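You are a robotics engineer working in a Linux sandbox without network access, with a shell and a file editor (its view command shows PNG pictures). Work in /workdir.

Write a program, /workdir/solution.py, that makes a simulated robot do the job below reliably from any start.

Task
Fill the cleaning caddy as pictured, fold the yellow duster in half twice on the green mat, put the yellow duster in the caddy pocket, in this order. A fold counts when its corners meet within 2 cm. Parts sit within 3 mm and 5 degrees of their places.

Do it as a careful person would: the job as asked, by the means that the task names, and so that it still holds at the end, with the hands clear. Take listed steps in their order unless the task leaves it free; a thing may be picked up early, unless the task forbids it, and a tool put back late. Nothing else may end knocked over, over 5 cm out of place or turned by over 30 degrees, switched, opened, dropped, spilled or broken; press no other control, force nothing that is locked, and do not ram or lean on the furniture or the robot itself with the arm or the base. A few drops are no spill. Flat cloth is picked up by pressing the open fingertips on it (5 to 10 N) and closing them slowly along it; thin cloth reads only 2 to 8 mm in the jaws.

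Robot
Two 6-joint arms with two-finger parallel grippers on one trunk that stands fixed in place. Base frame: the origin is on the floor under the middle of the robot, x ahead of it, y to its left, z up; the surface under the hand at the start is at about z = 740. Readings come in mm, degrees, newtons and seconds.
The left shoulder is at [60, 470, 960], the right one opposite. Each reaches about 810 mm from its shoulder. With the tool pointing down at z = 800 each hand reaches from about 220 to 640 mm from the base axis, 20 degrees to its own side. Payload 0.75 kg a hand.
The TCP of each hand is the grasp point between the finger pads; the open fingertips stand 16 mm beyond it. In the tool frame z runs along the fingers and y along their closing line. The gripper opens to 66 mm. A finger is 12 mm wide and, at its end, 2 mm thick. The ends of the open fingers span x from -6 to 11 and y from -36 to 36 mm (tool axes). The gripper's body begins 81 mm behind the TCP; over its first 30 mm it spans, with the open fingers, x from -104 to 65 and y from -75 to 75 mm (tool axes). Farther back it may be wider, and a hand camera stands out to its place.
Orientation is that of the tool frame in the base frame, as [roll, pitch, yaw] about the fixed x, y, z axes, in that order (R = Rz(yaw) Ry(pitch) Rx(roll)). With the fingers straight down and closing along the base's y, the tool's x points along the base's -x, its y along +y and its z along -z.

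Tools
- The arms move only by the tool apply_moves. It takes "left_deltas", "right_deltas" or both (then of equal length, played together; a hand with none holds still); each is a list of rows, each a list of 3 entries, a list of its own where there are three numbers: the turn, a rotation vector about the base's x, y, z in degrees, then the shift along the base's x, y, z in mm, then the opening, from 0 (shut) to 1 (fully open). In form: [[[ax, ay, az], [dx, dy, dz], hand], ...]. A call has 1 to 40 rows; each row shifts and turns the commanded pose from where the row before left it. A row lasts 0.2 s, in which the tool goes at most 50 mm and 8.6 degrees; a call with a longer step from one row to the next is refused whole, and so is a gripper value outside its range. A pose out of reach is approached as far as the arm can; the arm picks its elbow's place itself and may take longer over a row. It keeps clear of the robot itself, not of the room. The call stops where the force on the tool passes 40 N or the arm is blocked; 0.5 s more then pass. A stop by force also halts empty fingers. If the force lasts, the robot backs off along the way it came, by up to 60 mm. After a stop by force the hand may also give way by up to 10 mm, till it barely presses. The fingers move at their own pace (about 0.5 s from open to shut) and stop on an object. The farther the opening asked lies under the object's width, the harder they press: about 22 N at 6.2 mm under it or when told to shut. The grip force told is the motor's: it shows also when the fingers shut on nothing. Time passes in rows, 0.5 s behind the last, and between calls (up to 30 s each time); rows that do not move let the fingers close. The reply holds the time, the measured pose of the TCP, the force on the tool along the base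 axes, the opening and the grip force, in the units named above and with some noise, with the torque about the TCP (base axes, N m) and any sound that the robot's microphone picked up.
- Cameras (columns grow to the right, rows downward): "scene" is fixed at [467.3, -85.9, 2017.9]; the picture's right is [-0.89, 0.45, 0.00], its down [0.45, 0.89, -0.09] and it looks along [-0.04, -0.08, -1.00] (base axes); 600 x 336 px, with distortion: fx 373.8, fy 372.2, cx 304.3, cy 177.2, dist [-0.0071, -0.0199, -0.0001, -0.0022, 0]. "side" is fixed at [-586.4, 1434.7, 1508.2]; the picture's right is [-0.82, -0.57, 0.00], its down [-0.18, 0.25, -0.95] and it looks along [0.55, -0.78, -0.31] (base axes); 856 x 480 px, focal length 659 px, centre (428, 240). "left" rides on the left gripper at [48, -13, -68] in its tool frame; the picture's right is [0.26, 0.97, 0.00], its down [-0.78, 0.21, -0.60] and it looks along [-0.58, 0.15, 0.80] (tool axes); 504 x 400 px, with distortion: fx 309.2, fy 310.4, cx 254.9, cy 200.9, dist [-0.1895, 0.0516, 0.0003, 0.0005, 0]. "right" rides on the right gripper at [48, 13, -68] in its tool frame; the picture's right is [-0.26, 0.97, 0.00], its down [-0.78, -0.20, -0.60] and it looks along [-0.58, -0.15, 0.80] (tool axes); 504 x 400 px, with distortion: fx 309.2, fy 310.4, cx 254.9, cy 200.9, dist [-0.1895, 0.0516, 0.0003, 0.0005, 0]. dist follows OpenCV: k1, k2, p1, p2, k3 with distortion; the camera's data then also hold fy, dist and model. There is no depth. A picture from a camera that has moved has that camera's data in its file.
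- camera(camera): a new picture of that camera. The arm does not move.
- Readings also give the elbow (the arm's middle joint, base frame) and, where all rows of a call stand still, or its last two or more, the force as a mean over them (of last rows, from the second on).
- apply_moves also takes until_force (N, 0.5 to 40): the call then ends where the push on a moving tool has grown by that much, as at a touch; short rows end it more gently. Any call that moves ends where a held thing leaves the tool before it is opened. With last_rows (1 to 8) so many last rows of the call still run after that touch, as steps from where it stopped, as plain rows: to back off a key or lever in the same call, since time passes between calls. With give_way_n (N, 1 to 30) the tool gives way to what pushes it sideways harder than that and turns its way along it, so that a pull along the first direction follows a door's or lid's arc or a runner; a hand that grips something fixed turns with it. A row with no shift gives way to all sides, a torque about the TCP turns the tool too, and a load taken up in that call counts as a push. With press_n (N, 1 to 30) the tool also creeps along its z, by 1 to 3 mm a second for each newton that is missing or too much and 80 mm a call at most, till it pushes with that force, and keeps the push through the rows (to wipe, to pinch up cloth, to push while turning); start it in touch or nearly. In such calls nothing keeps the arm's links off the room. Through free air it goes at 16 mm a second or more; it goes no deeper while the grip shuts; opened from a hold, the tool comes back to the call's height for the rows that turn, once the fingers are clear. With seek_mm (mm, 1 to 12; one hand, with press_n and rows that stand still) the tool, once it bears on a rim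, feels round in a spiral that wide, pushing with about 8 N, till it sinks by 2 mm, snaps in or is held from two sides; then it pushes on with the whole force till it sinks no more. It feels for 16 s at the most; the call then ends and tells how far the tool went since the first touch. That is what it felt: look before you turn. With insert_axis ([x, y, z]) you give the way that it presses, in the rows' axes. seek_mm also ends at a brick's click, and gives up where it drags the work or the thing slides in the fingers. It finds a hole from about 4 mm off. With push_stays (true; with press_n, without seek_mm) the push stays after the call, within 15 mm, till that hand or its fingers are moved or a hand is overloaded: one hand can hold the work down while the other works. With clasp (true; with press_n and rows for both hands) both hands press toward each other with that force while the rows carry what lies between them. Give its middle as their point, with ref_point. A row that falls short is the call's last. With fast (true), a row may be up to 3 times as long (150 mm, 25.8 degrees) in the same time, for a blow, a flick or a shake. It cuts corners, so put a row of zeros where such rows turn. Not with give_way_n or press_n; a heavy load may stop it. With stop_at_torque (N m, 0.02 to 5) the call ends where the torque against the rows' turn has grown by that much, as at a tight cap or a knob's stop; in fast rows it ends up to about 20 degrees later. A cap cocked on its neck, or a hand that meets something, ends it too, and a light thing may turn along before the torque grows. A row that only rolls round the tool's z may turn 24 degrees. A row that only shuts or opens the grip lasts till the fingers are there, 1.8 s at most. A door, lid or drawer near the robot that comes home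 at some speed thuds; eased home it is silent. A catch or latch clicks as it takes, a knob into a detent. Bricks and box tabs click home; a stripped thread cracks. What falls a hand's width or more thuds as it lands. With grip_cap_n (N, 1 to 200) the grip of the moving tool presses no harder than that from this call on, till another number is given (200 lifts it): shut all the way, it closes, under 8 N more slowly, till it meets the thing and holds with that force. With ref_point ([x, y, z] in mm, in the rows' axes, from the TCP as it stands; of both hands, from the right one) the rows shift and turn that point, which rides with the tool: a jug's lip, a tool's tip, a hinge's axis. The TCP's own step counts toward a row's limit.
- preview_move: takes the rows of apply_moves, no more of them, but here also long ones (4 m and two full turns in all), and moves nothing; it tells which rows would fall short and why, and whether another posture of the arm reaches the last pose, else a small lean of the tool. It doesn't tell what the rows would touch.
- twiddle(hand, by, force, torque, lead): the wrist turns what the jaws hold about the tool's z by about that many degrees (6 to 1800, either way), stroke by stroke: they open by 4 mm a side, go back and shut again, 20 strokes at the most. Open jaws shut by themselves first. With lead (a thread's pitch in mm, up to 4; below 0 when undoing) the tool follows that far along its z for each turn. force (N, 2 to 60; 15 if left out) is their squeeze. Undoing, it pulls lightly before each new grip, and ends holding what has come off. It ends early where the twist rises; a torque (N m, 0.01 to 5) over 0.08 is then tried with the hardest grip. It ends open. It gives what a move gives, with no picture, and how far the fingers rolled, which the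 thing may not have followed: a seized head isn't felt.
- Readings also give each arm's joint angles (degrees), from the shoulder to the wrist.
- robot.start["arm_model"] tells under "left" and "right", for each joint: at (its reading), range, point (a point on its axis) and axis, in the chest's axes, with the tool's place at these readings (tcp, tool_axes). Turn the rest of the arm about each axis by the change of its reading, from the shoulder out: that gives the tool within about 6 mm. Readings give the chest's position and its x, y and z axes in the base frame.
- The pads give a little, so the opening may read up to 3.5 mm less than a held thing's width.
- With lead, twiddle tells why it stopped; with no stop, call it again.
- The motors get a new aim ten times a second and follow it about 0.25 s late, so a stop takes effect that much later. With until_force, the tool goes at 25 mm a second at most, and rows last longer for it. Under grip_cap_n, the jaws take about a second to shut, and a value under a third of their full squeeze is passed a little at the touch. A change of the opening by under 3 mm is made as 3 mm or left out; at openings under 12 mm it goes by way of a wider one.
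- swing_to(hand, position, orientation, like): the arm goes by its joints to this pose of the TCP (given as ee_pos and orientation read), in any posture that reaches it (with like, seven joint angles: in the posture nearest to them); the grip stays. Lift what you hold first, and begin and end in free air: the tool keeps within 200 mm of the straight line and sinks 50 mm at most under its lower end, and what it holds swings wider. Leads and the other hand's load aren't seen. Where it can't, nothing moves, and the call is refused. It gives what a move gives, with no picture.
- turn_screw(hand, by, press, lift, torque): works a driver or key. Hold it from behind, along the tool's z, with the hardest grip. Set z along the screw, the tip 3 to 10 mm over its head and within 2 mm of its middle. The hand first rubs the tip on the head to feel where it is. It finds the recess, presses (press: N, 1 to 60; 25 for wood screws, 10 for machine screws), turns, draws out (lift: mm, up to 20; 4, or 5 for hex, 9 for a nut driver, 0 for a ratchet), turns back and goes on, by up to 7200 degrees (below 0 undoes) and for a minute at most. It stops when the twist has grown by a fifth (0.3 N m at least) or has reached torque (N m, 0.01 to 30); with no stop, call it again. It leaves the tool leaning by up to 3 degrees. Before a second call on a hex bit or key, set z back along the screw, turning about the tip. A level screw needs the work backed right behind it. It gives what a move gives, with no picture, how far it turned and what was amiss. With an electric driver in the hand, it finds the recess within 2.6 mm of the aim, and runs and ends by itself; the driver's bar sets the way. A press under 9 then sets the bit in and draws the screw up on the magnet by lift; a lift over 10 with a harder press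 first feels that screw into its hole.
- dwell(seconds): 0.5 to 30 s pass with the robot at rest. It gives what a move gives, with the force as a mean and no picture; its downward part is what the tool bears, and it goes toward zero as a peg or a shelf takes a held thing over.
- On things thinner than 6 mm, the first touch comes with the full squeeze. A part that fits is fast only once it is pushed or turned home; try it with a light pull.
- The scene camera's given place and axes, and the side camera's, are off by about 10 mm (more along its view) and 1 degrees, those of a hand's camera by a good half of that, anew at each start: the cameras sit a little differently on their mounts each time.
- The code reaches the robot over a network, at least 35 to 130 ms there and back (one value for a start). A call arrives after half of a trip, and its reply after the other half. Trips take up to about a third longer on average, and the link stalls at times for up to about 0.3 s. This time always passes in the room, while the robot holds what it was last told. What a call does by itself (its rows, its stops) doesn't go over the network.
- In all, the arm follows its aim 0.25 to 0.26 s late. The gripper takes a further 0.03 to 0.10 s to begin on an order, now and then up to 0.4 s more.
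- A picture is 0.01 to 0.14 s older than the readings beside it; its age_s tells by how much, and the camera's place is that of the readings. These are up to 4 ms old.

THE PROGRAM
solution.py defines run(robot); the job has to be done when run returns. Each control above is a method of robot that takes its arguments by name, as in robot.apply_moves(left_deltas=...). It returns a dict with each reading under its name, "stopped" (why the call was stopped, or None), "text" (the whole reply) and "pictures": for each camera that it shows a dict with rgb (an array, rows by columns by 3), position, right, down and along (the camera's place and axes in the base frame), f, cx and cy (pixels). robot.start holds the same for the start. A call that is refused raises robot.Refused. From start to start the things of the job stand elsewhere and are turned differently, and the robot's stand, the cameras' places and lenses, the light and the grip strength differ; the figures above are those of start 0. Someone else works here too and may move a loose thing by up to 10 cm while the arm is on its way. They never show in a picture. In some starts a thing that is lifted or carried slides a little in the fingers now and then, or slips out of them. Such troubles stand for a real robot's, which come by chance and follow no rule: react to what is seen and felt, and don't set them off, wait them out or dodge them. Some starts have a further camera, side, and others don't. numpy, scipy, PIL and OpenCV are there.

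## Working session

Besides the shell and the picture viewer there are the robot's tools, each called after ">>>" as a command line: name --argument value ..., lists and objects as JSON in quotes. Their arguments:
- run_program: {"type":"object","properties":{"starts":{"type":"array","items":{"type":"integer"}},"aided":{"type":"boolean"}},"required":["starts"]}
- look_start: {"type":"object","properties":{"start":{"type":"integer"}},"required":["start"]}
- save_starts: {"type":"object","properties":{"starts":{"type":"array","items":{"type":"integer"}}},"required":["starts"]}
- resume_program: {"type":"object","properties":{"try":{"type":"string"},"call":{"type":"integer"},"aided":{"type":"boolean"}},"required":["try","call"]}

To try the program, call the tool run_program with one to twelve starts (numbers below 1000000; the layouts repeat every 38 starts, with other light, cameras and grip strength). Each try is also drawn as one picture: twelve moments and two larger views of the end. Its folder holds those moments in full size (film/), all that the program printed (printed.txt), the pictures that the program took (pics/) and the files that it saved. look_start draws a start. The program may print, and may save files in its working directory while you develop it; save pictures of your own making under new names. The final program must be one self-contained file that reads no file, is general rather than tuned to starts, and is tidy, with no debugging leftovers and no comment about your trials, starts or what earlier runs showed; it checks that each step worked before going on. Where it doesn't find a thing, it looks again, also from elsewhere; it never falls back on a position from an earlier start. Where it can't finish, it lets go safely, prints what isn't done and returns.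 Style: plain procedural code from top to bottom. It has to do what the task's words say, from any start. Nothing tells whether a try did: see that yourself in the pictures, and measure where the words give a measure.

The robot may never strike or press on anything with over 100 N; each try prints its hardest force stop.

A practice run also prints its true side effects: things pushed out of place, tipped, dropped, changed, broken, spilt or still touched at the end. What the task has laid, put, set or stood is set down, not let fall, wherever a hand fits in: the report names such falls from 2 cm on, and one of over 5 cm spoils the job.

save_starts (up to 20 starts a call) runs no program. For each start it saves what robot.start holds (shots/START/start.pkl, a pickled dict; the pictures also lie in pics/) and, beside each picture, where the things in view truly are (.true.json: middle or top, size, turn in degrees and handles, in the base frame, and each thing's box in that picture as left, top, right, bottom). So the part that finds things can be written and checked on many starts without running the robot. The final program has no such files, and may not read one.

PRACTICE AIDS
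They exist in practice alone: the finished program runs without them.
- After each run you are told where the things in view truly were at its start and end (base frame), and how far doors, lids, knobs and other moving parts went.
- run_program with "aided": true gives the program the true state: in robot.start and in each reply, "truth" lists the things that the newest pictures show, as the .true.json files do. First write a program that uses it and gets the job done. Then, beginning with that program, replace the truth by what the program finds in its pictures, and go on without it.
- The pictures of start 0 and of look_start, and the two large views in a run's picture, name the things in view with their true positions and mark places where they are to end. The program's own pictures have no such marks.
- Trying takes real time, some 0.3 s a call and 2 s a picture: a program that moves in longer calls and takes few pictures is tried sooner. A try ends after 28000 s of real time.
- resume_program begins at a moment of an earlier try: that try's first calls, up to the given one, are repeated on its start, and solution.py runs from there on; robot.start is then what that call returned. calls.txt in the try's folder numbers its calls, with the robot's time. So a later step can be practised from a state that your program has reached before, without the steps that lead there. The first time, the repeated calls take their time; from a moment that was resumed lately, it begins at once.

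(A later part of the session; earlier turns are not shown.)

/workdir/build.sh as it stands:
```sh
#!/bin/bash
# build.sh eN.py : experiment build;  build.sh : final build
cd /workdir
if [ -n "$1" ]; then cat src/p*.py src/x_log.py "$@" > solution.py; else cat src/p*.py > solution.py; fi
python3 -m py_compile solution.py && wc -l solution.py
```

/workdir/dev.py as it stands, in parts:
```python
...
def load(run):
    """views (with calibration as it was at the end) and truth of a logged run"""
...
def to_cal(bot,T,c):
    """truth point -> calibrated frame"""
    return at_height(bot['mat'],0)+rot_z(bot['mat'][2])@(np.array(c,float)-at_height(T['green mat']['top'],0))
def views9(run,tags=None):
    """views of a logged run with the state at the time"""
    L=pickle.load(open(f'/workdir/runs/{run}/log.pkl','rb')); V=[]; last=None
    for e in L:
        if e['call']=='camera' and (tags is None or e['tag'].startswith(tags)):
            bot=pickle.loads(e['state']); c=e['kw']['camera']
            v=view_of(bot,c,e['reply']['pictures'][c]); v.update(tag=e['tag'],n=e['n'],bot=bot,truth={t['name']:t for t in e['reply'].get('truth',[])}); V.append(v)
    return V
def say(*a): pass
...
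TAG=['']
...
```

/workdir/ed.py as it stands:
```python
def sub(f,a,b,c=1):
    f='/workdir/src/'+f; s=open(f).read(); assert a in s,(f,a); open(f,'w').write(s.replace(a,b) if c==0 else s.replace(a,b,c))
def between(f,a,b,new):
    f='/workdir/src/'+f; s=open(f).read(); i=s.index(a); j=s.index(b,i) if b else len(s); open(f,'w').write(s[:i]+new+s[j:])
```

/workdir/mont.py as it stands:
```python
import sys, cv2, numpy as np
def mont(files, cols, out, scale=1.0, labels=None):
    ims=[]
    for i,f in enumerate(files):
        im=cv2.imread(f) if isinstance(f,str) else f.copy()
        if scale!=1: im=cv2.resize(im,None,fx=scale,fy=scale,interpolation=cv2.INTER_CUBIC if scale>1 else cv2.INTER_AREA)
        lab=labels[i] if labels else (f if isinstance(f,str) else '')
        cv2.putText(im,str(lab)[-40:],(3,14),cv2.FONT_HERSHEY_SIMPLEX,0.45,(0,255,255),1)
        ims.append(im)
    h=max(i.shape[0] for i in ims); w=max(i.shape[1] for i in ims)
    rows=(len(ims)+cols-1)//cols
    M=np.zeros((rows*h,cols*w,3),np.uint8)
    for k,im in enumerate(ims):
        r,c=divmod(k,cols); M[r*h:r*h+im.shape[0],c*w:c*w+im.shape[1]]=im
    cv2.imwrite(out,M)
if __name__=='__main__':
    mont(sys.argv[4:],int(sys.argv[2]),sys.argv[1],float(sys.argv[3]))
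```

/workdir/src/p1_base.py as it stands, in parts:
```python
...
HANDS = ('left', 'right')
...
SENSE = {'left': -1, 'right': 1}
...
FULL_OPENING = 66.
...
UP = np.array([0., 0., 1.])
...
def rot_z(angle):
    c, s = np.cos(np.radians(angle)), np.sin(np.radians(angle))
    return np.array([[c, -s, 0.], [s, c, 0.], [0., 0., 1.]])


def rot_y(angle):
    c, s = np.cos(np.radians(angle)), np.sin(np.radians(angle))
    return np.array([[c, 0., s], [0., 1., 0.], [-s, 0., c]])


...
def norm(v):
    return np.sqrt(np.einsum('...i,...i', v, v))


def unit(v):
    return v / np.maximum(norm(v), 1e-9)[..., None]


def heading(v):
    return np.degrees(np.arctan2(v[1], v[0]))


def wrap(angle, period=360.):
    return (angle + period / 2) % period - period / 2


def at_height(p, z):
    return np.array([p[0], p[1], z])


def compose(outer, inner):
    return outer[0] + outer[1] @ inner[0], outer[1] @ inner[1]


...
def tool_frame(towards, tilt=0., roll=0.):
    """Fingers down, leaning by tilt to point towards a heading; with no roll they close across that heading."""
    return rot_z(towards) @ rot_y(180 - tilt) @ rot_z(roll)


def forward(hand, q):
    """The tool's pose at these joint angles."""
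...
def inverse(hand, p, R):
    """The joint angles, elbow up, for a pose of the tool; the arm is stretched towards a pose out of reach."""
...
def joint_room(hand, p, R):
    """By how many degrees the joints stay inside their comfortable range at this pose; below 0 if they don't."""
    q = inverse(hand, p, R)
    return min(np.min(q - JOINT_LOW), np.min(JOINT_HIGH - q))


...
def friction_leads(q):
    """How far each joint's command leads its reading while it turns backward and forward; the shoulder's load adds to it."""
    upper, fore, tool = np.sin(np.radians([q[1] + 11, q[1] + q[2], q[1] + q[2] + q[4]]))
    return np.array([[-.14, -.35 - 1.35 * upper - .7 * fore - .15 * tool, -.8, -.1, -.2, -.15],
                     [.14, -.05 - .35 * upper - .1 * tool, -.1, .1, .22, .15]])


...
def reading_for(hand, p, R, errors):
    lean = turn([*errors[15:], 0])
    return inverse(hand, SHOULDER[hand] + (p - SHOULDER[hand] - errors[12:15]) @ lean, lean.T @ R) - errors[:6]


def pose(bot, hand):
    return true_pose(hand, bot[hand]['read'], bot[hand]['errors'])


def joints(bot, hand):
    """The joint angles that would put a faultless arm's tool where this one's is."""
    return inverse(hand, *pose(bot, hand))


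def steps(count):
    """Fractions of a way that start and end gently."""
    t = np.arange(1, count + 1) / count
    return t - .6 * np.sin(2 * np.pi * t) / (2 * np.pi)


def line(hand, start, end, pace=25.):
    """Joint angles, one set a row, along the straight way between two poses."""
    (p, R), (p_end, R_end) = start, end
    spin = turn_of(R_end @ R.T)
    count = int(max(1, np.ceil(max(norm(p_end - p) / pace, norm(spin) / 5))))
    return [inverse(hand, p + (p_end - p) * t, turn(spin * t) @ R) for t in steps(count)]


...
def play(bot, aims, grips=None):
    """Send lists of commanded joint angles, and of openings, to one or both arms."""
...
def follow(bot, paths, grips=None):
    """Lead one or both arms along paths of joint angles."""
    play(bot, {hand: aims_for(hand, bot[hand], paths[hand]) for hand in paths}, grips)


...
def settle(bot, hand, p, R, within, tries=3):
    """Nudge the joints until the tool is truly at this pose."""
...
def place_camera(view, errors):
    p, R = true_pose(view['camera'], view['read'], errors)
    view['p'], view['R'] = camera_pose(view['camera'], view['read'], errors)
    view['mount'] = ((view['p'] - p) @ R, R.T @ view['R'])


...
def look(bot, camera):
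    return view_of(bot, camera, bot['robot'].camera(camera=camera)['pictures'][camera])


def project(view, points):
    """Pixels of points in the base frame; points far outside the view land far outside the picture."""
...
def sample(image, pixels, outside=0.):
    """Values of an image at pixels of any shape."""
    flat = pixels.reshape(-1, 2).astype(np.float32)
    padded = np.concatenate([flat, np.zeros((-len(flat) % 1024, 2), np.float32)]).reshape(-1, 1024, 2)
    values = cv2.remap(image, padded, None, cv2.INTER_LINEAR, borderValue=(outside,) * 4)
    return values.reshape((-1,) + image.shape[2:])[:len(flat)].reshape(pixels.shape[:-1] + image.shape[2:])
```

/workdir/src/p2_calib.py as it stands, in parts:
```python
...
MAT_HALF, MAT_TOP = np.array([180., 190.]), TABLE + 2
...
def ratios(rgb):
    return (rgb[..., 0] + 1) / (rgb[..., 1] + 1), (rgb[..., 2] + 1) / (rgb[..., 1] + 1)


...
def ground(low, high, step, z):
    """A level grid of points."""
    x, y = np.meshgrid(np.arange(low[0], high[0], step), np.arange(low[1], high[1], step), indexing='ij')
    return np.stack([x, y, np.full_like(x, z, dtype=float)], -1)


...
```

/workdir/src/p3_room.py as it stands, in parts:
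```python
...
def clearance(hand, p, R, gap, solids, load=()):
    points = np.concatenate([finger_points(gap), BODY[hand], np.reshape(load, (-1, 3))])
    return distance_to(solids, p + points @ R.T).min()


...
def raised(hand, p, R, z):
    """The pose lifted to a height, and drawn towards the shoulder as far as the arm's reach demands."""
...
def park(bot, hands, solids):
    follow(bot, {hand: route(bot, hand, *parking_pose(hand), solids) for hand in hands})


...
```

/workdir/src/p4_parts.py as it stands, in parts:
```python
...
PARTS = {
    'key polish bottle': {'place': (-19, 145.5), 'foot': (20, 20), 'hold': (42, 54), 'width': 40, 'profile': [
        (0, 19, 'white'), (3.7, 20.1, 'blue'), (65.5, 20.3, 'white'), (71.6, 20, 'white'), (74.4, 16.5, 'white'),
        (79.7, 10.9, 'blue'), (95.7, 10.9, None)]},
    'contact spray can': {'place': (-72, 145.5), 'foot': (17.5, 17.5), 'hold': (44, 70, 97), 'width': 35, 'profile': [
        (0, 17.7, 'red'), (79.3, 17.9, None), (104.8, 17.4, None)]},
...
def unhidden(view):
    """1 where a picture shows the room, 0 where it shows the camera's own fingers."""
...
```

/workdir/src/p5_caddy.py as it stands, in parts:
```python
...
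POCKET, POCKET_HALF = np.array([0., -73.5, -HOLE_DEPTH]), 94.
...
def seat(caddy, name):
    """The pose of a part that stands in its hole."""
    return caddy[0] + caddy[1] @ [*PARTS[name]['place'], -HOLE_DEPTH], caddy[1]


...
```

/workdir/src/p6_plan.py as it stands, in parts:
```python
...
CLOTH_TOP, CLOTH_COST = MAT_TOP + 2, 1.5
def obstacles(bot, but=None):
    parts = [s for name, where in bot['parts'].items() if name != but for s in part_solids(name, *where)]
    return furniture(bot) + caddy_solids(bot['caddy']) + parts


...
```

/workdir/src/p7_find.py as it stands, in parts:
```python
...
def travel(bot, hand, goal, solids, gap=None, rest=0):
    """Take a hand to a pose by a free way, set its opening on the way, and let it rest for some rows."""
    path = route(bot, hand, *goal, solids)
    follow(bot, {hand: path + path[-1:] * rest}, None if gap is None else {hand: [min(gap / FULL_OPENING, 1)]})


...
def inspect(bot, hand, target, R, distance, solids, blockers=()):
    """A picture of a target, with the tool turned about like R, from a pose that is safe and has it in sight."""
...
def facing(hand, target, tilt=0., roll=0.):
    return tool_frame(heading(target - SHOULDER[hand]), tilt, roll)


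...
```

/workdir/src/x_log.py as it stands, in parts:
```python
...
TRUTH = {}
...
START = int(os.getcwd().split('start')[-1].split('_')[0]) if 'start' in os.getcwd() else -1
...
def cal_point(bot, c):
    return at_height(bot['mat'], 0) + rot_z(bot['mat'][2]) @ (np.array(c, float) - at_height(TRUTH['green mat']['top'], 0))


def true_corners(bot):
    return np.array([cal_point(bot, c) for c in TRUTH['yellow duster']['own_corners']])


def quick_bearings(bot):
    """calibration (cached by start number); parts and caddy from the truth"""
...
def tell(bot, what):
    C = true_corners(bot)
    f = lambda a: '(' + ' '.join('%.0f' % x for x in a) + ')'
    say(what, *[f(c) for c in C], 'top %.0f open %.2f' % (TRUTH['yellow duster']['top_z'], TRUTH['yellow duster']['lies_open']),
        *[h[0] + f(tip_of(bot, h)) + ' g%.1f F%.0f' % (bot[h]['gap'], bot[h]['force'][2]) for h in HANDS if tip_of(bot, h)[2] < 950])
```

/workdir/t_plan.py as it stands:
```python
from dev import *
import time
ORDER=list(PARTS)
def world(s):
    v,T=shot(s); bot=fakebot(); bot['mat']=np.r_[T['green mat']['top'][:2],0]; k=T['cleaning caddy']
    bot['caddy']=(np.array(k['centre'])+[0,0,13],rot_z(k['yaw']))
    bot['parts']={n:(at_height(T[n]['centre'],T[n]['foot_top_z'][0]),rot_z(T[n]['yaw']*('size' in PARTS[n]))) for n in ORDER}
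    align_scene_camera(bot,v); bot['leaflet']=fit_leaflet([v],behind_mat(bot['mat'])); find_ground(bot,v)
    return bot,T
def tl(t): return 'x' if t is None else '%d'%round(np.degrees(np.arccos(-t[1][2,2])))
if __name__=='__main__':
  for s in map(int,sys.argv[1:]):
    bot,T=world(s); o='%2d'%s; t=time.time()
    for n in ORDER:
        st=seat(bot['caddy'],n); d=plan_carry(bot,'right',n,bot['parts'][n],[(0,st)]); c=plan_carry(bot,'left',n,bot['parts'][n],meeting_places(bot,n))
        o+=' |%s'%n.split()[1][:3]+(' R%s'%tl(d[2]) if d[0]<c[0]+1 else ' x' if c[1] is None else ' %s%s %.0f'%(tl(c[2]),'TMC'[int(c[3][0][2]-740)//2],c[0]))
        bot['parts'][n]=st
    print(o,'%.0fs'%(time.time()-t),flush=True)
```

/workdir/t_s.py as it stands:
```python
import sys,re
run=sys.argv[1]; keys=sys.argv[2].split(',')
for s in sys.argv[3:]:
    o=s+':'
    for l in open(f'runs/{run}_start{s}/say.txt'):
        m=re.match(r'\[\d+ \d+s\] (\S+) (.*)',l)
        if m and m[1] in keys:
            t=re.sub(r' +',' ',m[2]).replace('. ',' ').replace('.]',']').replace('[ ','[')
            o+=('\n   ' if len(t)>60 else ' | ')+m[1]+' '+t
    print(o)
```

View /workdir/v/b.png

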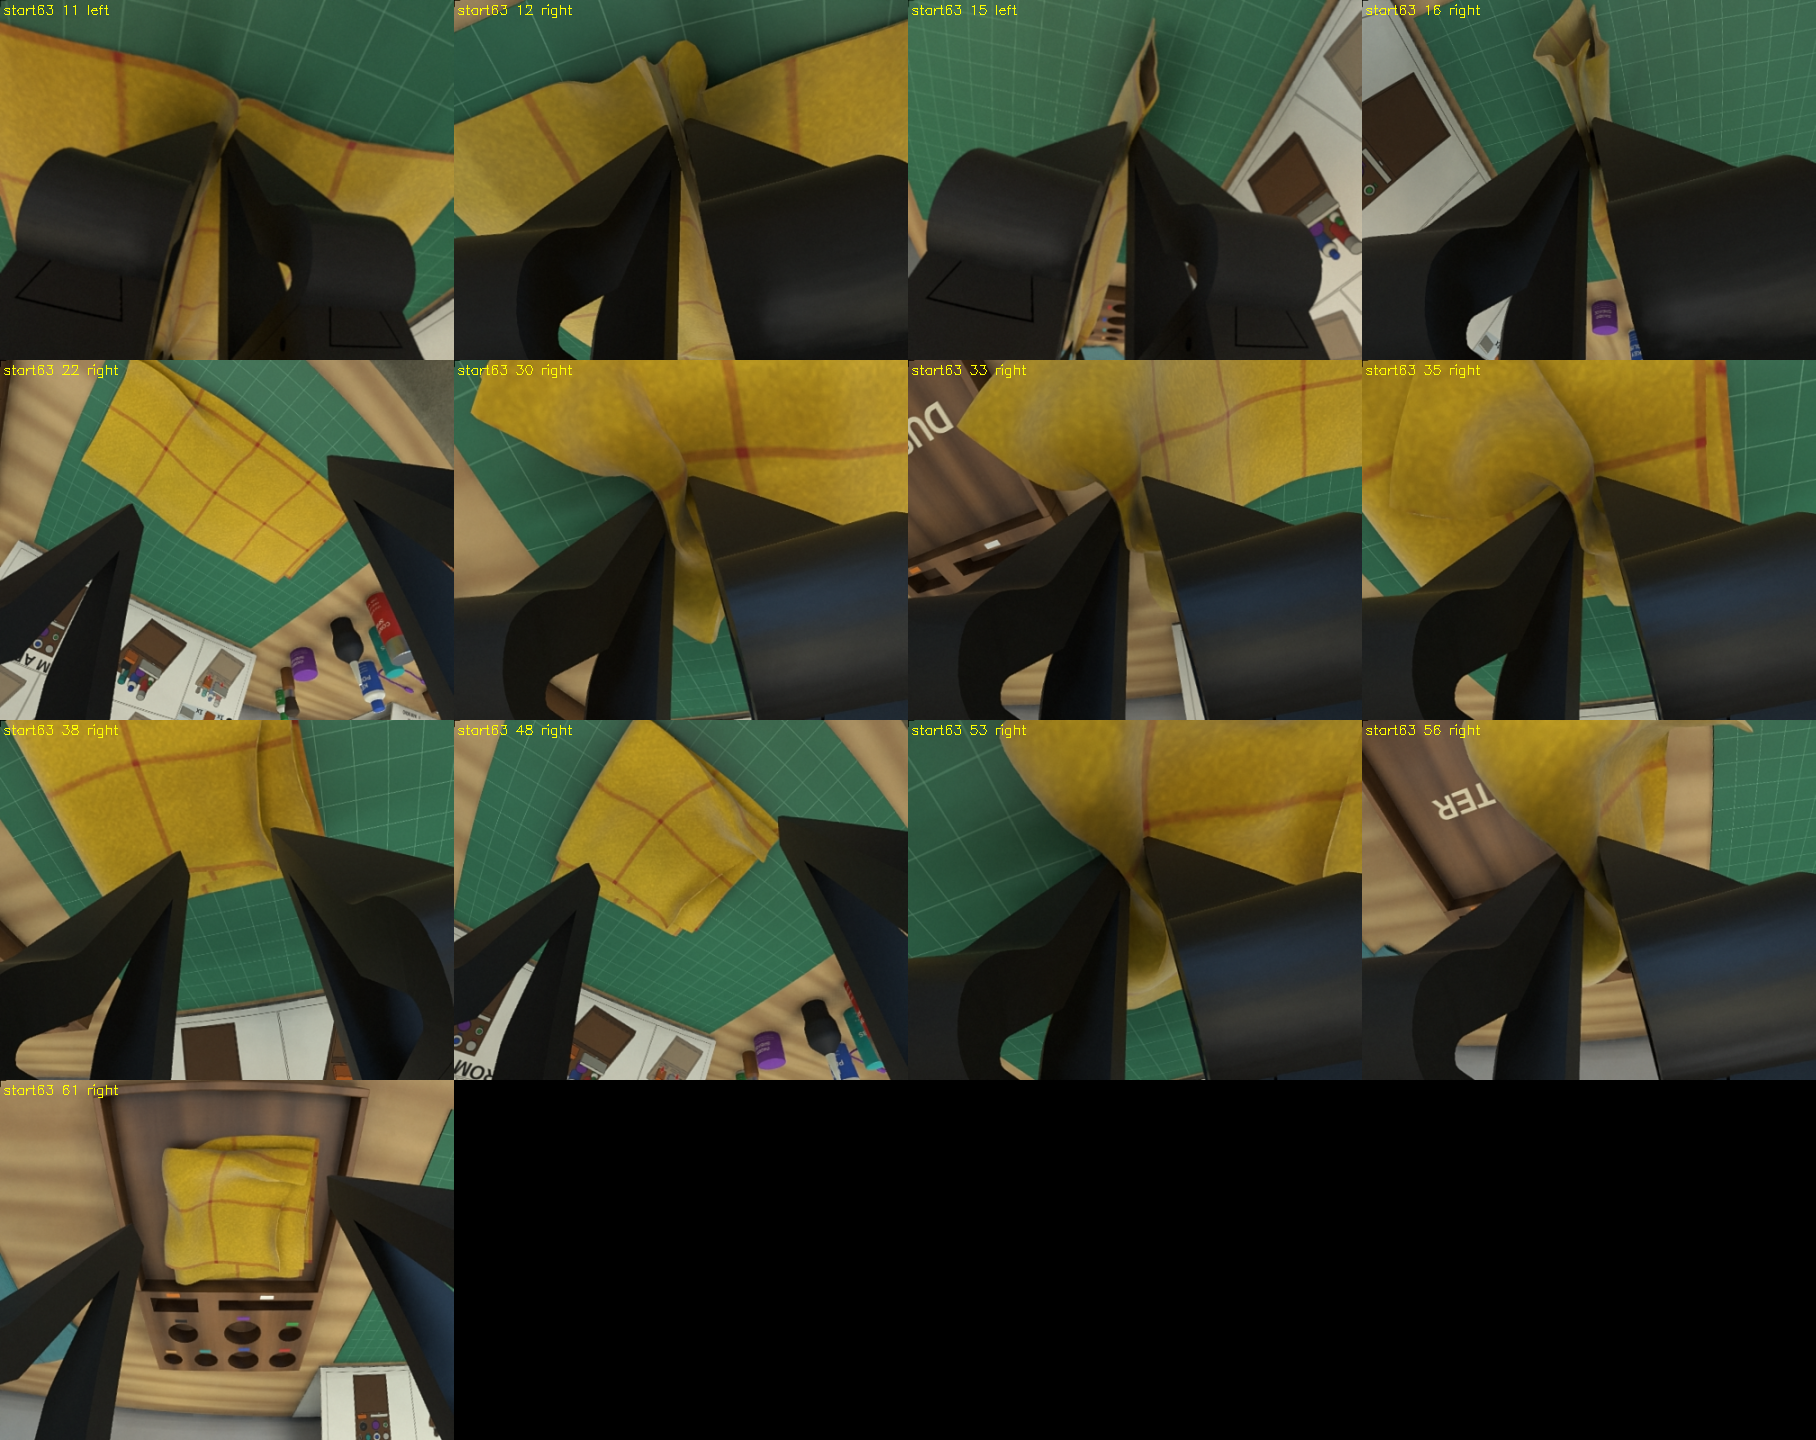

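```bash
cd /workdir && cat dev.py | head -60; python3 t_s.py 018 closed2,closed3,hang3 25 63 139 6 120 62 100 138 | sed 's/(.*top/top/' | cut -c1-200
```

```text
"""offline helpers: exec the src parts into one namespace"""
import glob,pickle,json,sys,numpy as np,cv2
np.set_printoptions(precision=2,suppress=True,linewidth=200)
for f in sorted(glob.glob('/workdir/src/p*.py')): exec(compile(open(f).read(),f,'exec'),globals())
from mont import mont
def fakebot():
    return {'gains':{},**{h:dict(errors=0*ERROR_SPREAD,gap=66.) for h in HANDS}}
def bgr(v): return np.clip(v['rgb'][...,::-1],0,255).astype(np.uint8).copy()
def dots(im,uv,col=(0,0,255),s=1,r=1):
    for u in np.asarray(uv).reshape(-1,2):
        if np.all(np.abs(u)<3000): cv2.circle(im,(int(round((u[0]+.5)*s*16-8)),int(round((u[1]+.5)*s*16-8))),int(r*16),col,-1,cv2.LINE_AA,4)
    return im
def shot(s,cam='scene'):
    st=pickle.load(open(f'/workdir/shots/{s}/start.pkl','rb'))
    T={}
    for c in ('scene','left','right','side'):
        try:
            for t in json.load(open(f'/workdir/shots/{s}/pics/000_{c}.true.json'))['things']: T[t['name']]=t
        except FileNotFoundError: pass
    return (view_of(fakebot(),cam,st['pictures'][cam]) if cam in st['pictures'] else None),T
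def load(run):
    """views (with calibration as it was at the end) and truth of a logged run"""
    L=pickle.load(open(f'/workdir/runs/{run}/log.pkl','rb')); bot=fakebot(); V=[]; T={}
    for e in L:
        if 'bot' in e:
            for h in HANDS: bot[h]['errors']=np.r_[e['bot'][h]['errors'],np.zeros(5)][:17]
            bot['mat']=e['mat']
    for e in L:
        for t in e['reply'].get('truth',[]): T.setdefault(t['name'],t)
        if e['call']=='camera':
            c=e['kw']['camera']
            for h in HANDS: bot[h]['gap']=float(e['bot'][h]['gap'])
            v=view_of(bot,c,e['reply']['pictures'][c]); v['tag']=e['tag']; v['n']=e['n']; v['truth']={t['name']:t for t in e['reply'].get('truth',[])}; V.append(v)
    return bot,V,T,L
def load8(s):
    """run 008 recalibrated with the present code (cached)"""
    import os
    bot,V,T,L=load(f'008_start{s}'); f=f'/workdir/v/cal8_{s}.pkl'
    if not os.path.exists(f):
        calibrate(bot,[v for v in V if v['tag']=='mat'],bot['mat']); pickle.dump(bot,open(f,'wb'))
    bot=pickle.load(open(f,'rb')); bot['gains']={}
    for v in V:
        if v['camera'] in HANDS: place_camera(v,bot[v['camera']]['errors'])
    return bot,V,T
NAMES=['contact spray can','key polish bottle','swab tube','key brush','head cleaner bottle','fader grease pot','dust blower','cleaning cassette box','screen wipes pack']
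def to_cal(bot,T,c):
    """truth point -> calibrated frame"""
    return at_height(bot['mat'],0)+rot_z(bot['mat'][2])@(np.array(c,float)-at_height(T['green mat']['top'],0))
def views9(run,tags=None):
    """views of a logged run with the state at the time"""
    L=pickle.load(open(f'/workdir/runs/{run}/log.pkl','rb')); V=[]; last=None
    for e in L:
        if e['call']=='camera' and (tags is None or e['tag'].startswith(tags)):
            bot=pickle.loads(e['state']); c=e['kw']['camera']
            v=view_of(bot,c,e['reply']['pictures'][c]); v.update(tag=e['tag'],n=e['n'],bot=bot,truth={t['name']:t for t in e['reply'].get('truth',[])}); V.append(v)
    return V
def say(*a): pass
def truth_off(*a): return ''
TAG=['']
def truth_of(*a): return ''
25:
   closed2 top 764 open 0.49 r(440 -108 743) g3.0 F3
   closed3 top 779 open 0.23 r(440 20 745) g3.4 F4
63:
   closed2 top 771 open 0.50 r(435 -104 743) g6.7 F4
   closed3 top 773 open 0.25 r(428 -40 744) g6.4 F5
   hang3 top 917 open 0.12 r(419 -4 891) g6.2 F-2
139:
   closed2 top 764 open 0.48 r(453 -108 743) g3.4 F4
6:
   closed2 top 767 open 0.47 r(440 -66 744) g3.2 F5
   closed3 top 772 open 0.28 r(436 -28 746) g1.7 F4
120:
   closed2 top 761 open 0.48 r(439 -77 743) g4.2 F6
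   closed3 top 785 open 0.23 r(434 -42 745) g3.4 F2
62:
   closed2 top 766 open 0.46 r(454 -198 743) g3.6 F4
   closed3 top 783 open 0.22 r(431 -61 746) g4.1 F6
   hang3 top 916 open 0.12 r(436 -107 889) g3.9 F-4
100:
   closed2 top 769 open 0.47 r(452 -210 744) g4.6 F4
   closed3 top 778 open 0.22 r(407 -112 746) g8.3 F4
   hang3 top 909 open 0.12 r(397 -70 890) g7.7 F-2
138:
   closed2 top 764 open 0.49 r(446 -193 743) g3.4 F3
```

```bash
cd /workdir && cp src/p9_cloth.py v/p9_old.py && cat > src/p9_cloth.py <<'EOF'


# ---------------------------------------------------------------- handling the duster

JOINT_GIVE = np.array([.45, .28, .2, .2, .1, .2])  # degrees for each N m
PRESS = 6.5
DUSTER_HALF = 141.


def is_cloth(rgb):
    red, blue = ratios(rgb)
    return (red > .97) & (blue < .47) & (rgb[..., 0] > 60)


def find_duster(views, middle, reach, z):
    """The corners of the duster's outline (near left, near right, far right, far left) and the share of it that is filled."""
    grid = ground(middle[:2] - reach, middle[:2] + reach, 1., z)
    votes = np.zeros(grid.shape[:2], np.float32)
    for view in views:
        pixels = project(view, grid)
        rgb = sample(view['rgb'], pixels)
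        votes += (sample(unhidden(view), pixels) > .9) * np.where((rgb[..., 0] - rgb[..., 2] > .42 * np.percentile(rgb[..., 0], 95)) & is_cloth(rgb), 1, -2)
    mask = cv2.morphologyEx(np.uint8(votes > 0), cv2.MORPH_CLOSE, np.ones((15, 15)))
    contours = cv2.findContours(cv2.morphologyEx(mask, cv2.MORPH_OPEN, np.ones((5, 5))), cv2.RETR_EXTERNAL, cv2.CHAIN_APPROX_NONE)[0]
    if not contours:
        return None, 0
    contour = max(contours, key=cv2.contourArea)
    outline = grid[contour[:, 0, 1], contour[:, 0, 0]]
    frame = rot_z(wrap(cv2.minAreaRect(np.float32(outline[:, :2]))[2], 90))
    local = (outline @ frame)[:, :2]
    low, high = local.min(0), local.max(0)
    share = (local - low) / (high - low)
    sides = {}
    for axis in (0, 1):
        for end in (0, 1):
            mine = (np.abs(share[:, axis] - end) < .3) & (np.abs(share[:, 1 - axis] - .5) < .4)
            sides[axis, end] = np.polyfit(local[mine, 1 - axis], local[mine, axis], 1)
    corners = [np.linalg.solve([[1, -sides[0, a][0]], [-sides[1, b][0], 1]], [sides[0, a][1], sides[1, b][1]])
               for a, b in ((0, 1), (0, 0), (1, 0), (1, 1))]
    return np.c_[corners, [z] * 4] @ frame.T, cv2.contourArea(contour) / np.prod(high - low)


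def fingertip(R):
    """The middle between the fingertips' lowest points, in the tool frame."""
    return np.array([2.5 + 6 * np.clip(-4 * R[2, 0], -1, 1), 0, 16])


def tip_of(bot, hand):
    p, R = pose(bot, hand)
    return p + R @ fingertip(R)


def pose_at(station):
    """The tool's pose at a station: the fingertips' point, the heading along which they close, the lean that way, tilt and roll."""
    R = rot_z(station[3]) @ rot_y(station[4]) @ tool_frame(-90, *station[5:])
    return station[:3] - R @ fingertip(R), R


def plan_stations(bot, hand, ways, gap):
    """The cost of taking a hand through these (point, heading, lean, leeway) with one tilt and roll, and the stations for it."""
    solids, best = obstacles(bot), (np.inf, None)
    for roll in (0, 180):
        for tilt in sorted(range(-54, 55, 3), key=abs):
            total, stations = abs(tilt) / 10, []
            for point, towards, lean, leeway in ways:
                options = [(np.inf, None)]
                for change in range(-leeway, leeway + 1, 5):
                    station = np.r_[point, towards, lean + change, tilt, roll]
                    room = joint_room(hand, *pose_at(station))
                    if room > 3:
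                        q = inverse(hand, *pose_at(station))
                        options.append((abs(change) / 15 + 20 / room + (q[5] / 120) ** 2 + (q[3] / 70) ** 2, station))
                cost, station = min(options, key=lambda option: option[0])
                total += cost / len(ways)
                if total >= best[0]:
                    break
                p, R = pose_at(station)
                free = clearance(hand, p + 12 * UP, R, gap if not stations else 30, solids)
                total += 10 / free / len(ways) if free > 3 else np.inf
                stations.append(station)
            if total < best[0] and np.abs(np.diff([inverse(hand, *pose_at(s))[5] for s in stations])).max() < 150:
                best = (total, np.array(stations))
    return best


def through(hand, stations, pace=9.):
    """Joint angles along a rounded line through stations."""
    for _ in range(3):
        cuts = np.stack([.75 * stations[:-1] + .25 * stations[1:], .25 * stations[:-1] + .75 * stations[1:]], 1)
        stations = np.vstack([stations[0], cuts.reshape(-1, 7), stations[-1]])
    lengths = np.r_[0, np.cumsum(norm(np.diff(stations[:, :4], axis=0)))]
    along = steps(int(lengths[-1] / pace) + 1) * lengths[-1]
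    return [inverse(hand, *pose_at(s)) for s in np.array([np.interp(along, lengths, column) for column in stations.T]).T]


def pressing_aim(bot, hand, p, R, force):
    """The command with which a hand at this pose bears straight down with a force."""
    q = reading_for(hand, p, R, bot[hand]['errors'])
    heights = [compose(forward(hand, q + step), (fingertip(R), R))[0][2] for step in np.vstack([np.eye(6), np.zeros(6)]) / 100]
    torques = force * np.degrees(heights[6] - np.array(heights[:6])) / 10
    leads = friction_leads(q)
    return q + np.where(np.arange(6) == 1, leads[1], leads.mean(0)) + JOINT_GIVE * torques


def pinch(bot, tools, gap, drift=0, force=PRESS):
    """Press the open fingertips on the cloth at these poses and close them, while the hand drifts so far."""
    for hand, (p, R) in tools.items():
        travel(bot, hand, raised(hand, p, R, p[2] + 40), obstacles(bot), gap=gap)
    follow(bot, {hand: line(hand, pose(bot, hand), (p + 5 * UP, R), 8) for hand, (p, R) in tools.items()})
    for hand, (p, R) in tools.items():
        settle(bot, hand, p + 5 * UP, R, 1.5)
    openings = np.r_[[gap] * 6, np.linspace(gap, 14, 8)[1:], [0] * 4]
    forces = force * np.r_[0, .3, .6, [1] * 12, .4, 0]
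    aims = {hand: [pressing_aim(bot, hand, p + drift * (1 - opening / gap), R, force) for opening, force in zip(openings, forces)]
            for hand, (p, R) in tools.items()}
    play(bot, {hand: aims[hand][:6] for hand in tools})  # DEV
    tell(bot, 'pressed')  # DEV
    play(bot, {hand: aims[hand][6:] for hand in tools}, {hand: openings[6:] / FULL_OPENING for hand in tools})


def draping(end, towards, length, lean):
    """The ways of a hand that lays down cloth hanging so long from it, moving along a heading till it is over a point."""
    return [(end - rot_z(towards)[:, 0] * back + up * UP, towards, lean * share, 30)
            for back, up, share in ((length + 35, length + 22, 0), (length + 12, length - 6, 0), (length - 19, length - 26, .2),
                                    (15, 14, 1), (0, 11, 1))]


def release(bot, hands, away):
    follow(bot, {hand: [joints(bot, hand)] * 2 for hand in hands}, {hand: [.25, .4] for hand in hands})
    poses = {hand: pose(bot, hand) for hand in hands}
    follow(bot, {hand: line(hand, (p, R), raised(hand, p + 15 * away, R, p[2] + 70), 8) for hand, (p, R) in poses.items()})
EOF
cat > e7.py <<'EOF'
STARTS = [25, 63, 101, 139, 6, 44, 82, 120, 24, 62, 100, 138]
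#        inset, gap, lean
FIRST = [(12, 40, 25), (12, 32, 25), (6, 40, 25)] * 4
#          inset from the spine, gap
SECOND = [(70, 40), (70, 58), (45, 40), (25, 40), (100, 40), (12, 40), (45, 58), (25, 58), (70, 40), (45, 40), (125, 40), (25, 40)]
#       out, gap, lean
THIRD = [(10, 60, 6), (10, 66, 0), (12, 50, 8), (10, 66, 10)] * 3


def result(bot, label):
    C = true_corners(bot)
    say(label, *[(c - C[0]).round() for c in C[1:]], 'max %.0f' % max(norm(a - b) for a in C for b in C), 'top', TRUTH['yellow duster']['top_z'])


def observe(bot, z):
    park(bot, HANDS, obstacles(bot))
    view = look(bot, 'scene')
    C, fill = find_duster([view], bot['mat'], 210, z)
    say('seen', *C[:, :2].round(), 'fill %.2f' % fill)
    return C


def axes_of(C):
    return unit(C[3] + C[2] - C[0] - C[1]), unit(C[0] + C[3] - C[1] - C[2])


def experiment(bot):
    quick_bearings(bot)
    bot['parts'] = {n: seat(bot['caddy'], n) for n in PARTS}
    real = {n: (at_height(cal_point(bot, TRUTH[n]['centre']), TRUTH[n]['foot_top_z'][0]), rot_z(TRUTH[n]['yaw'] * ('size' in PARTS[n]))) for n in PARTS if n in TRUTH}
    TAG[0] = 'yellow duster 1'
    inset, gap, lean = FIRST[STARTS.index(START)]
    say('first', inset, gap, lean)
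    C = observe(bot, CLOTH_TOP)
    say('err', *(C - true_corners(bot))[:, :2].round())
    u, v = axes_of(C)
    mat = at_height(bot['mat'], MAT_TOP)
    spine = at_height([max(345, mat[0] - 140), np.clip(C.mean(0)[1], mat[1] - 35, mat[1] + 35)], MAT_TOP)
    L = DUSTER_HALF - gap / 2
    plans = {}
    for h in HANDS:
        side = -SENSE[h] * v * (DUSTER_HALF - inset)
        a = C.mean(0) + side
        ways = [(a, heading(-u), 0, 0), (a + L * UP, heading(-u), 0, 30)] + draping(spine + side + u * gap / 2, heading(-u), L, lean)
        cost, plans[h] = plan_stations(bot, h, ways, gap)
        say('plan', h, round(cost, 1), plans[h][:, 4], plans[h][0, 5:])
    pinch(bot, {h: pose_at(plans[h][0]) for h in HANDS}, gap)
    tell(bot, 'closed')
    follow(bot, {h: (lambda p: p + p[-1:] * 3)(through(h, plans[h][:3])) for h in HANDS})
    tell(bot, 'hang')
    follow(bot, {h: (lambda p: p + p[-1:] * 2)(through(h, plans[h][2:], 7)) for h in HANDS})
    release(bot, HANDS, -u)
    T = true_corners(bot)
    say('RESULT', (T[3] - T[0]).round(), (T[2] - T[1]).round(), 'top', TRUTH['yellow duster']['top_z'])

    TAG[0] = 'yellow duster 2'
    C = observe(bot, MAT_TOP + 4)
    tell(bot, 'strip')
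    inset, gap = SECOND[STARTS.index(START)]
    say('second', inset, gap)
    u, v = axes_of(C)
    inspect(bot, 'right', C.mean(0), facing('right', C.mean(0)), 330, obstacles(bot))
    a = (C[0] + C[1]) / 2 + u * inset
    L = DUSTER_HALF - gap / 2
    end = at_height(a + v * (mat[1] - 115 - a[1] + gap / 2), MAT_TOP)
    hang = max(L, np.hypot(141, max(inset, 141 - inset)) - gap / 2 - 15)
    ways = [(a, heading(-v), 0, 0), (a + L * UP, heading(-v), 0, 30)] + draping(end + 2 * UP, heading(-v), hang, 20)
    cost, plan = plan_stations(bot, 'right', ways, gap)
    say('plan', round(cost, 1), plan[:, 4], plan[0, 5:])
    pinch(bot, {'right': pose_at(plan[0])}, gap)
    tell(bot, 'closed2')
    look(bot, 'right')
    follow(bot, {'right': (lambda p: p + p[-1:] * 3)(through('right', plan[:3]))})
    tell(bot, 'hang2')
    look(bot, 'right')
    if 'side' in bot['robot'].start['pictures']:
        look(bot, 'side')
    follow(bot, {'right': (lambda p: p + p[-1:] * 2)(through('right', plan[2:], 7))})
    tell(bot, 'there2')
    release(bot, ['right'], -v)
    result(bot, 'RESULT2')

    TAG[0] = 'yellow duster 3'
    C = observe(bot, MAT_TOP + 8)
    inspect(bot, 'right', C.mean(0), facing('right', C.mean(0)), 250, obstacles(bot))
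    out, gap, lean = THIRD[STARTS.index(START)]
    say('third', out, gap, lean)
    u, v = axes_of(C)
    a = at_height((C[1] + C[2]) / 2 + v * (gap / 2 - out), MAT_TOP + 4)
    held = a + v * gap / 2
    L = DUSTER_HALF - (gap - out)
    pocket = bot['caddy'][0] + bot['caddy'][1] @ POCKET
    options = []
    for k in range(4):
        towards = heading(-v) + wrap(heading(bot['caddy'][1][:, 0]) + 90 * k - heading(-v))
        end = pocket + rot_z(towards)[:, 0] * (70 - (gap - out)) + 3 * UP
        way = draping(end, towards, L - 15, 0)
        top = at_height(way[0][0], pocket[2] + L + 70)
        ways = [(a, heading(-v), lean, 0), (held + v * L * .5 + (L + 10) * UP, heading(-v), 0, 30), (at_height(held + v * L * .4, top[2]), heading(-v), 0, 30),
                (top, towards, 0, 30), (at_height(top, way[0][0][2] + 15), towards, 0, 30)] + way
        options.append((*plan_stations(bot, 'right', ways, gap), towards))
    cost, plan, towards = min(options, key=lambda o: o[0] + abs(o[2] - heading(-v)) / 60)
    say('plan', [round(o[0], 1) for o in options], towards, plan[:, 4], plan[0, 5:])
    pinch(bot, {'right': pose_at(plan[0])}, gap, v * gap / 2)
    tell(bot, 'closed3')
    look(bot, 'right')
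    plan[0, :3] = held
    follow(bot, {'right': (lambda p: p + p[-1:] * 3)(through('right', plan[:4]))})
    tell(bot, 'hang3')
    look(bot, 'right')
    follow(bot, {'right': (lambda p: p + p[-1:] * 2)(through('right', plan[3:], 7))})
    tell(bot, 'there3')
    release(bot, ['right'], rot_z(towards)[:, 0])
    result(bot, 'RESULT3')
    inspect(bot, 'right', pocket, facing('right', pocket), 260, obstacles(bot))
    result(bot, 'END')
EOF
./build.sh e7.py
cat > t_d.py <<'EOF'
from dev import *
import time
for s in [25,63,101,139,6,44,82,120,24,62,100,138]:
    V=views9(f'018_start{s}'); v=[v for v in V if v['camera']=='scene'][1]; bot=v['bot']
    T={}
    for w in V:
        if w['n']<=v['n']: T.update(w['truth'])
    t=time.time(); C,fill=find_duster([v],bot['mat'],210,CLOTH_TOP)
    cs=np.array([to_cal(bot,T,c) for c in T['yellow duster']['own_corners']])
    print(s,*(C-cs)[:,:2].round(1),'mid',(C-cs).mean(0)[:2].round(1),'%.2f'%fill,'%.2fs'%(time.time()-t))
EOF
python3 t_d.py
```

```text
2008 solution.py
25 [11.1 -3.3] [6.5 0.1] [-0.1 -3.7] [ 5.5 -7.5] mid [ 5.7 -3.6] 0.93 0.10s
63 [11.8 -3.3] [6.3 1. ] [-0.4 -4.2] [ 5.8 -6.6] mid [ 5.9 -3.3] 0.93 0.03s
101 [11.1 -3.8] [7.2 0.7] [-0.5 -3.4] [ 4.5 -7.5] mid [ 5.5 -3.5] 0.93 0.03s
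139 [10.5 -3. ] [6.  0.8] [-0.3 -3.6] [ 5.4 -7.4] mid [ 5.4 -3.3] 0.93 0.04s
6 [10.8 -4.1] [ 6.2 -0.6] [ 1.7 -4.3] [ 4.8 -7.7] mid [ 5.9 -4.2] 0.93 0.03s
44 [10.5 -3.9] [ 6.4 -0.2] [-0.  -4.2] [ 4.4 -8.2] mid [ 5.3 -4.1] 0.93 0.04s
82 [11.6 -4.5] [ 6.5 -0.2] [-0.1 -3.7] [ 3.9 -7.3] mid [ 5.5 -3.9] 0.93 0.04s
120 [10.9 -3.7] [ 5.6 -1.1] [ 1.2 -4.8] [ 5.2 -6.3] mid [ 5.7 -4. ] 0.93 0.04s
24 [11.2 -2.4] [6.9 0.9] [ 0.2 -3.4] [ 4.9 -7. ] mid [ 5.8 -3. ] 0.92 0.03s
62 [10.8 -2.2] [6.4 1.1] [-0.1 -3.3] [ 5.8 -6.7] mid [ 5.7 -2.8] 0.93 0.03s
100 [10.5 -2.4] [6.9 0.4] [ 1.9 -4. ] [ 6.  -6.4] mid [ 6.3 -3.1] 0.93 0.03s
138 [11.1 -2.4] [7.2 0.6] [ 0.3 -3.6] [ 5.  -6.8] mid [ 5.9 -3.1] 0.93 0.04s
```

```bash
cd /workdir && cat > t_e.py <<'EOF'
from dev import *
V=views9('015_start21',('mat',)); bot=pickle.load(open('runs/015_start21/bot.pkl','rb'))
T={}
for w in V: T.update(w['truth'])
cs=np.array([to_cal(bot,T,c) for c in T['yellow duster']['own_corners']]); print(T['yellow duster'])
ims=[]
for v in V[2:20:5]:
    place_camera(v,bot[v['camera']]['errors'])
    g=ground(bot['mat'][:2]-200,bot['mat'][:2]+200,.5,743.); im=np.uint8(np.clip(sample(v['rgb'],project(v,g)),0,255))[...,::-1].copy()
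    for c in cs: cv2.circle(im,(int((c[1]-g[0,0,1])*2),int((c[0]-g[0,0,0])*2)),3,(255,0,0),-1)
    ims.append(im[::-1,::-1].copy())
mont(ims[:2],2,'v/a.png',1,['']*2)
EOF
python3 t_e.py
```

```text
{'name': 'yellow duster', 'centre': [475.0, -102.0, 743.0], 'corners': [[311.0, 23.0, 743.0], [348.0, -256.0, 744.0], [630.0, -223.0, 743.0], [593.0, 56.0, 743.0]], 'top_z': 745.0, 'own_corners': [[311.0, 23.0, 743.0], [348.0, -256.0, 744.0], [630.0, -223.0, 743.0], [593.0, 56.0, 743.0]], 'lies_open': 1.0}
```

View /workdir/v/a.png

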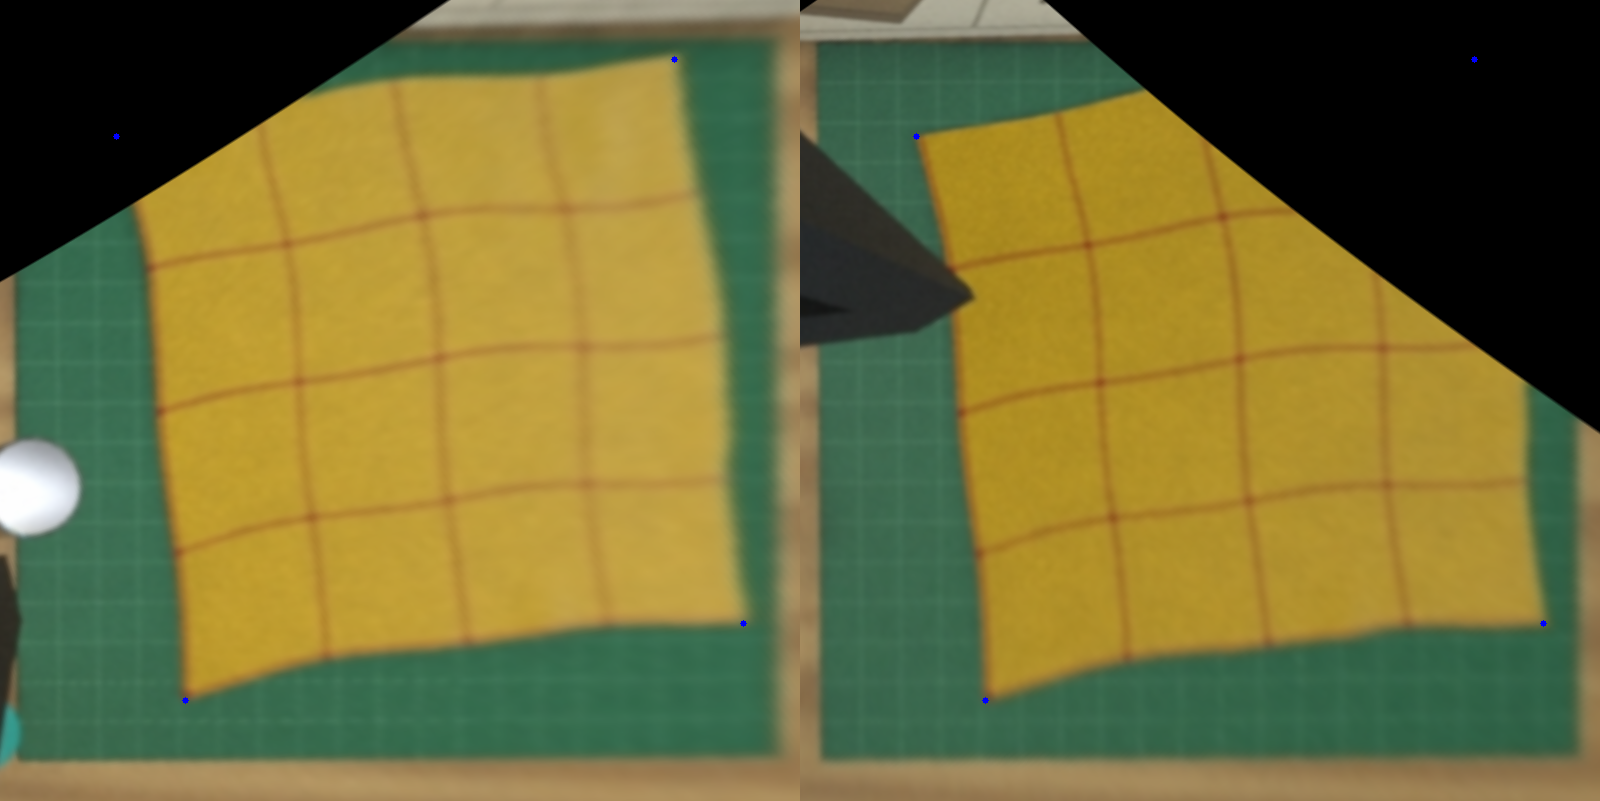

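```bash
cd /workdir && python3 - <<'EOF'
from ed import *
between('src/p9_cloth.py','def find_duster(','def fingertip(','''def duster_outline(views, middle, reach, z):
    """Points along the outline of the duster, as pictures show it on a level."""
    grid = ground(middle[:2] - reach, middle[:2] + reach, 1., z)
    votes = np.zeros(grid.shape[:2], np.float32)
    for view in views:
        pixels = project(view, grid)
        rgb = sample(view['rgb'], pixels)
        votes += (sample(unhidden(view), pixels) > .9) * np.where((rgb[..., 0] - rgb[..., 2] > .42 * np.percentile(rgb[..., 0], 95)) & is_cloth(rgb), 1, -2)
    mask = cv2.morphologyEx(np.uint8(votes > 0), cv2.MORPH_CLOSE, np.ones((15, 15)))
    contours = cv2.findContours(cv2.morphologyEx(mask, cv2.MORPH_OPEN, np.ones((3, 3))), cv2.RETR_EXTERNAL, cv2.CHAIN_APPROX_NONE)[0]
    contour = max(contours, key=cv2.contourArea)
    return grid[contour[:, 0, 1], contour[:, 0, 0]]


def corners_of(outline):
    """The near left, near right, far right and far left corners of an outline."""
    angle = wrap(cv2.minAreaRect(np.float32(outline[:, :2]))[2], 90)
    reaches = [outline @ rot_z(angle + diagonal)[:, 0] for diagonal in (135, 225, 315, 45)]
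    return np.array([outline[reach > reach.max() - 1.5].mean(0) for reach in reaches])


''')
sub('e7.py','''    C, fill = find_duster([view], bot['mat'], 210, z)
    say('seen', *C[:, :2].round(), 'fill %.2f' % fill)''','''    bot['outline'] = duster_outline([view], bot['mat'], 210, z)
    C = corners_of(bot['outline'])
    say('seen', *C[:, :2].round())''')
sub('e7.py',"a = at_height((C[1] + C[2]) / 2 + v * (gap / 2 - out), MAT_TOP + 4)","""a = (C[1] + C[2]) / 2
    near = bot['outline'][np.abs((bot['outline'] - a) @ u) < 12]
    a = at_height(a + v * (np.min((near - a) @ v) + gap / 2 - out), MAT_TOP + 4)""")
sub('t_d.py',"C,fill=find_duster([v],bot['mat'],210,CLOTH_TOP)","C=corners_of(duster_outline([v],bot['mat'],210,CLOTH_TOP)); fill=0")
EOF
python3 t_d.py | head -12; ./build.sh e7.py; cat t_off.py | head -40
```

```text
25 [11.1 -3.3] [6.5 0.1] [-0.1 -3.7] [ 5.5 -7.5] mid [ 5.7 -3.6] 0.93 0.10s
63 [11.8 -3.3] [6.3 1. ] [-0.4 -4.2] [ 5.8 -6.6] mid [ 5.9 -3.3] 0.93 0.04s
101 [11.1 -3.8] [7.2 0.7] [-0.5 -3.4] [ 4.5 -7.5] mid [ 5.5 -3.5] 0.93 0.04s
139 [10.5 -3. ] [6.  0.8] [-0.3 -3.6] [ 5.4 -7.4] mid [ 5.4 -3.3] 0.93 0.04s
6 [10.8 -4.1] [ 6.2 -0.6] [ 1.7 -4.3] [ 4.8 -7.7] mid [ 5.9 -4.2] 0.93 0.04s
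44 [10.5 -3.9] [ 6.4 -0.2] [-0.  -4.2] [ 4.4 -8.2] mid [ 5.3 -4.1] 0.93 0.04s
82 [11.6 -4.5] [ 6.5 -0.2] [-0.1 -3.7] [ 3.9 -7.3] mid [ 5.5 -3.9] 0.93 0.05s
120 [10.9 -3.7] [ 5.6 -1.1] [ 1.2 -4.8] [ 5.2 -6.3] mid [ 5.7 -4. ] 0.93 0.04s
24 [11.2 -2.4] [6.9 0.9] [ 0.2 -3.4] [ 4.9 -7. ] mid [ 5.8 -3. ] 0.92 0.04s
62 [10.8 -2.2] [6.4 1.1] [-0.1 -3.3] [ 5.8 -6.7] mid [ 5.7 -2.8] 0.93 0.04s
100 [10.5 -2.4] [6.9 0.4] [ 1.9 -4. ] [ 6.  -6.4] mid [ 6.3 -3.1] 0.93 0.05s
138 [11.1 -2.4] [7.2 0.6] [ 0.3 -3.6] [ 5.  -6.8] mid [ 5.9 -3.1] 0.93 0.04s
2008 solution.py
from dev import *
from t_plan import world
import time
for s in map(int,sys.argv[1:]):
    bot,T=world(s); o='%2d'%s; t=time.time()
    for n in PARTS:
        st=seat(bot['caddy'],n); start=bot['parts'][n]
        cost,grip,tool,_=plan_carry(bot,'right',n,start,[(0,st)],{}); hand,end='right',None; t0=time.time()
        for lying in (False,True):
            if cost>(1e3 if lying else 5):
                ends=meeting_places(bot,n,lying)
                for c in HANDS:
                    plan=plan_carry(bot,c,n,start,ends,{})
                    if plan[0]+1<cost: hand,(cost,grip,tool,end)=c,plan
        o+=' |%s'%n.split()[1][:3]+(' x' if grip is None else ' %s%d%s %.0f'%(hand[0].upper(),round(np.degrees(np.arccos(-tool[1][2,2]))),'' if end is None else 'TMC'[min(2,int(end[0][2]-740)//2)]+('' if is_standing(end) else '_'),cost))
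        bot['parts'][n]=st
    print(o,'%.0fs'%(time.time()-t),flush=True)Traceback (most recent call last):
  File "<stdin>", line 2, in <module>
  File "/workdir/ed.py", line 4, in between
    f='/workdir/src/'+f; s=open(f).read(); i=s.index(a); j=s.index(b,i) if b else len(s); open(f,'w').write(s[:i]+new+s[j:])
                           ~~~~^^^
FileNotFoundError: [Errno 2] No such file or directory: '/workdir/src/src/p9_cloth.py'
```

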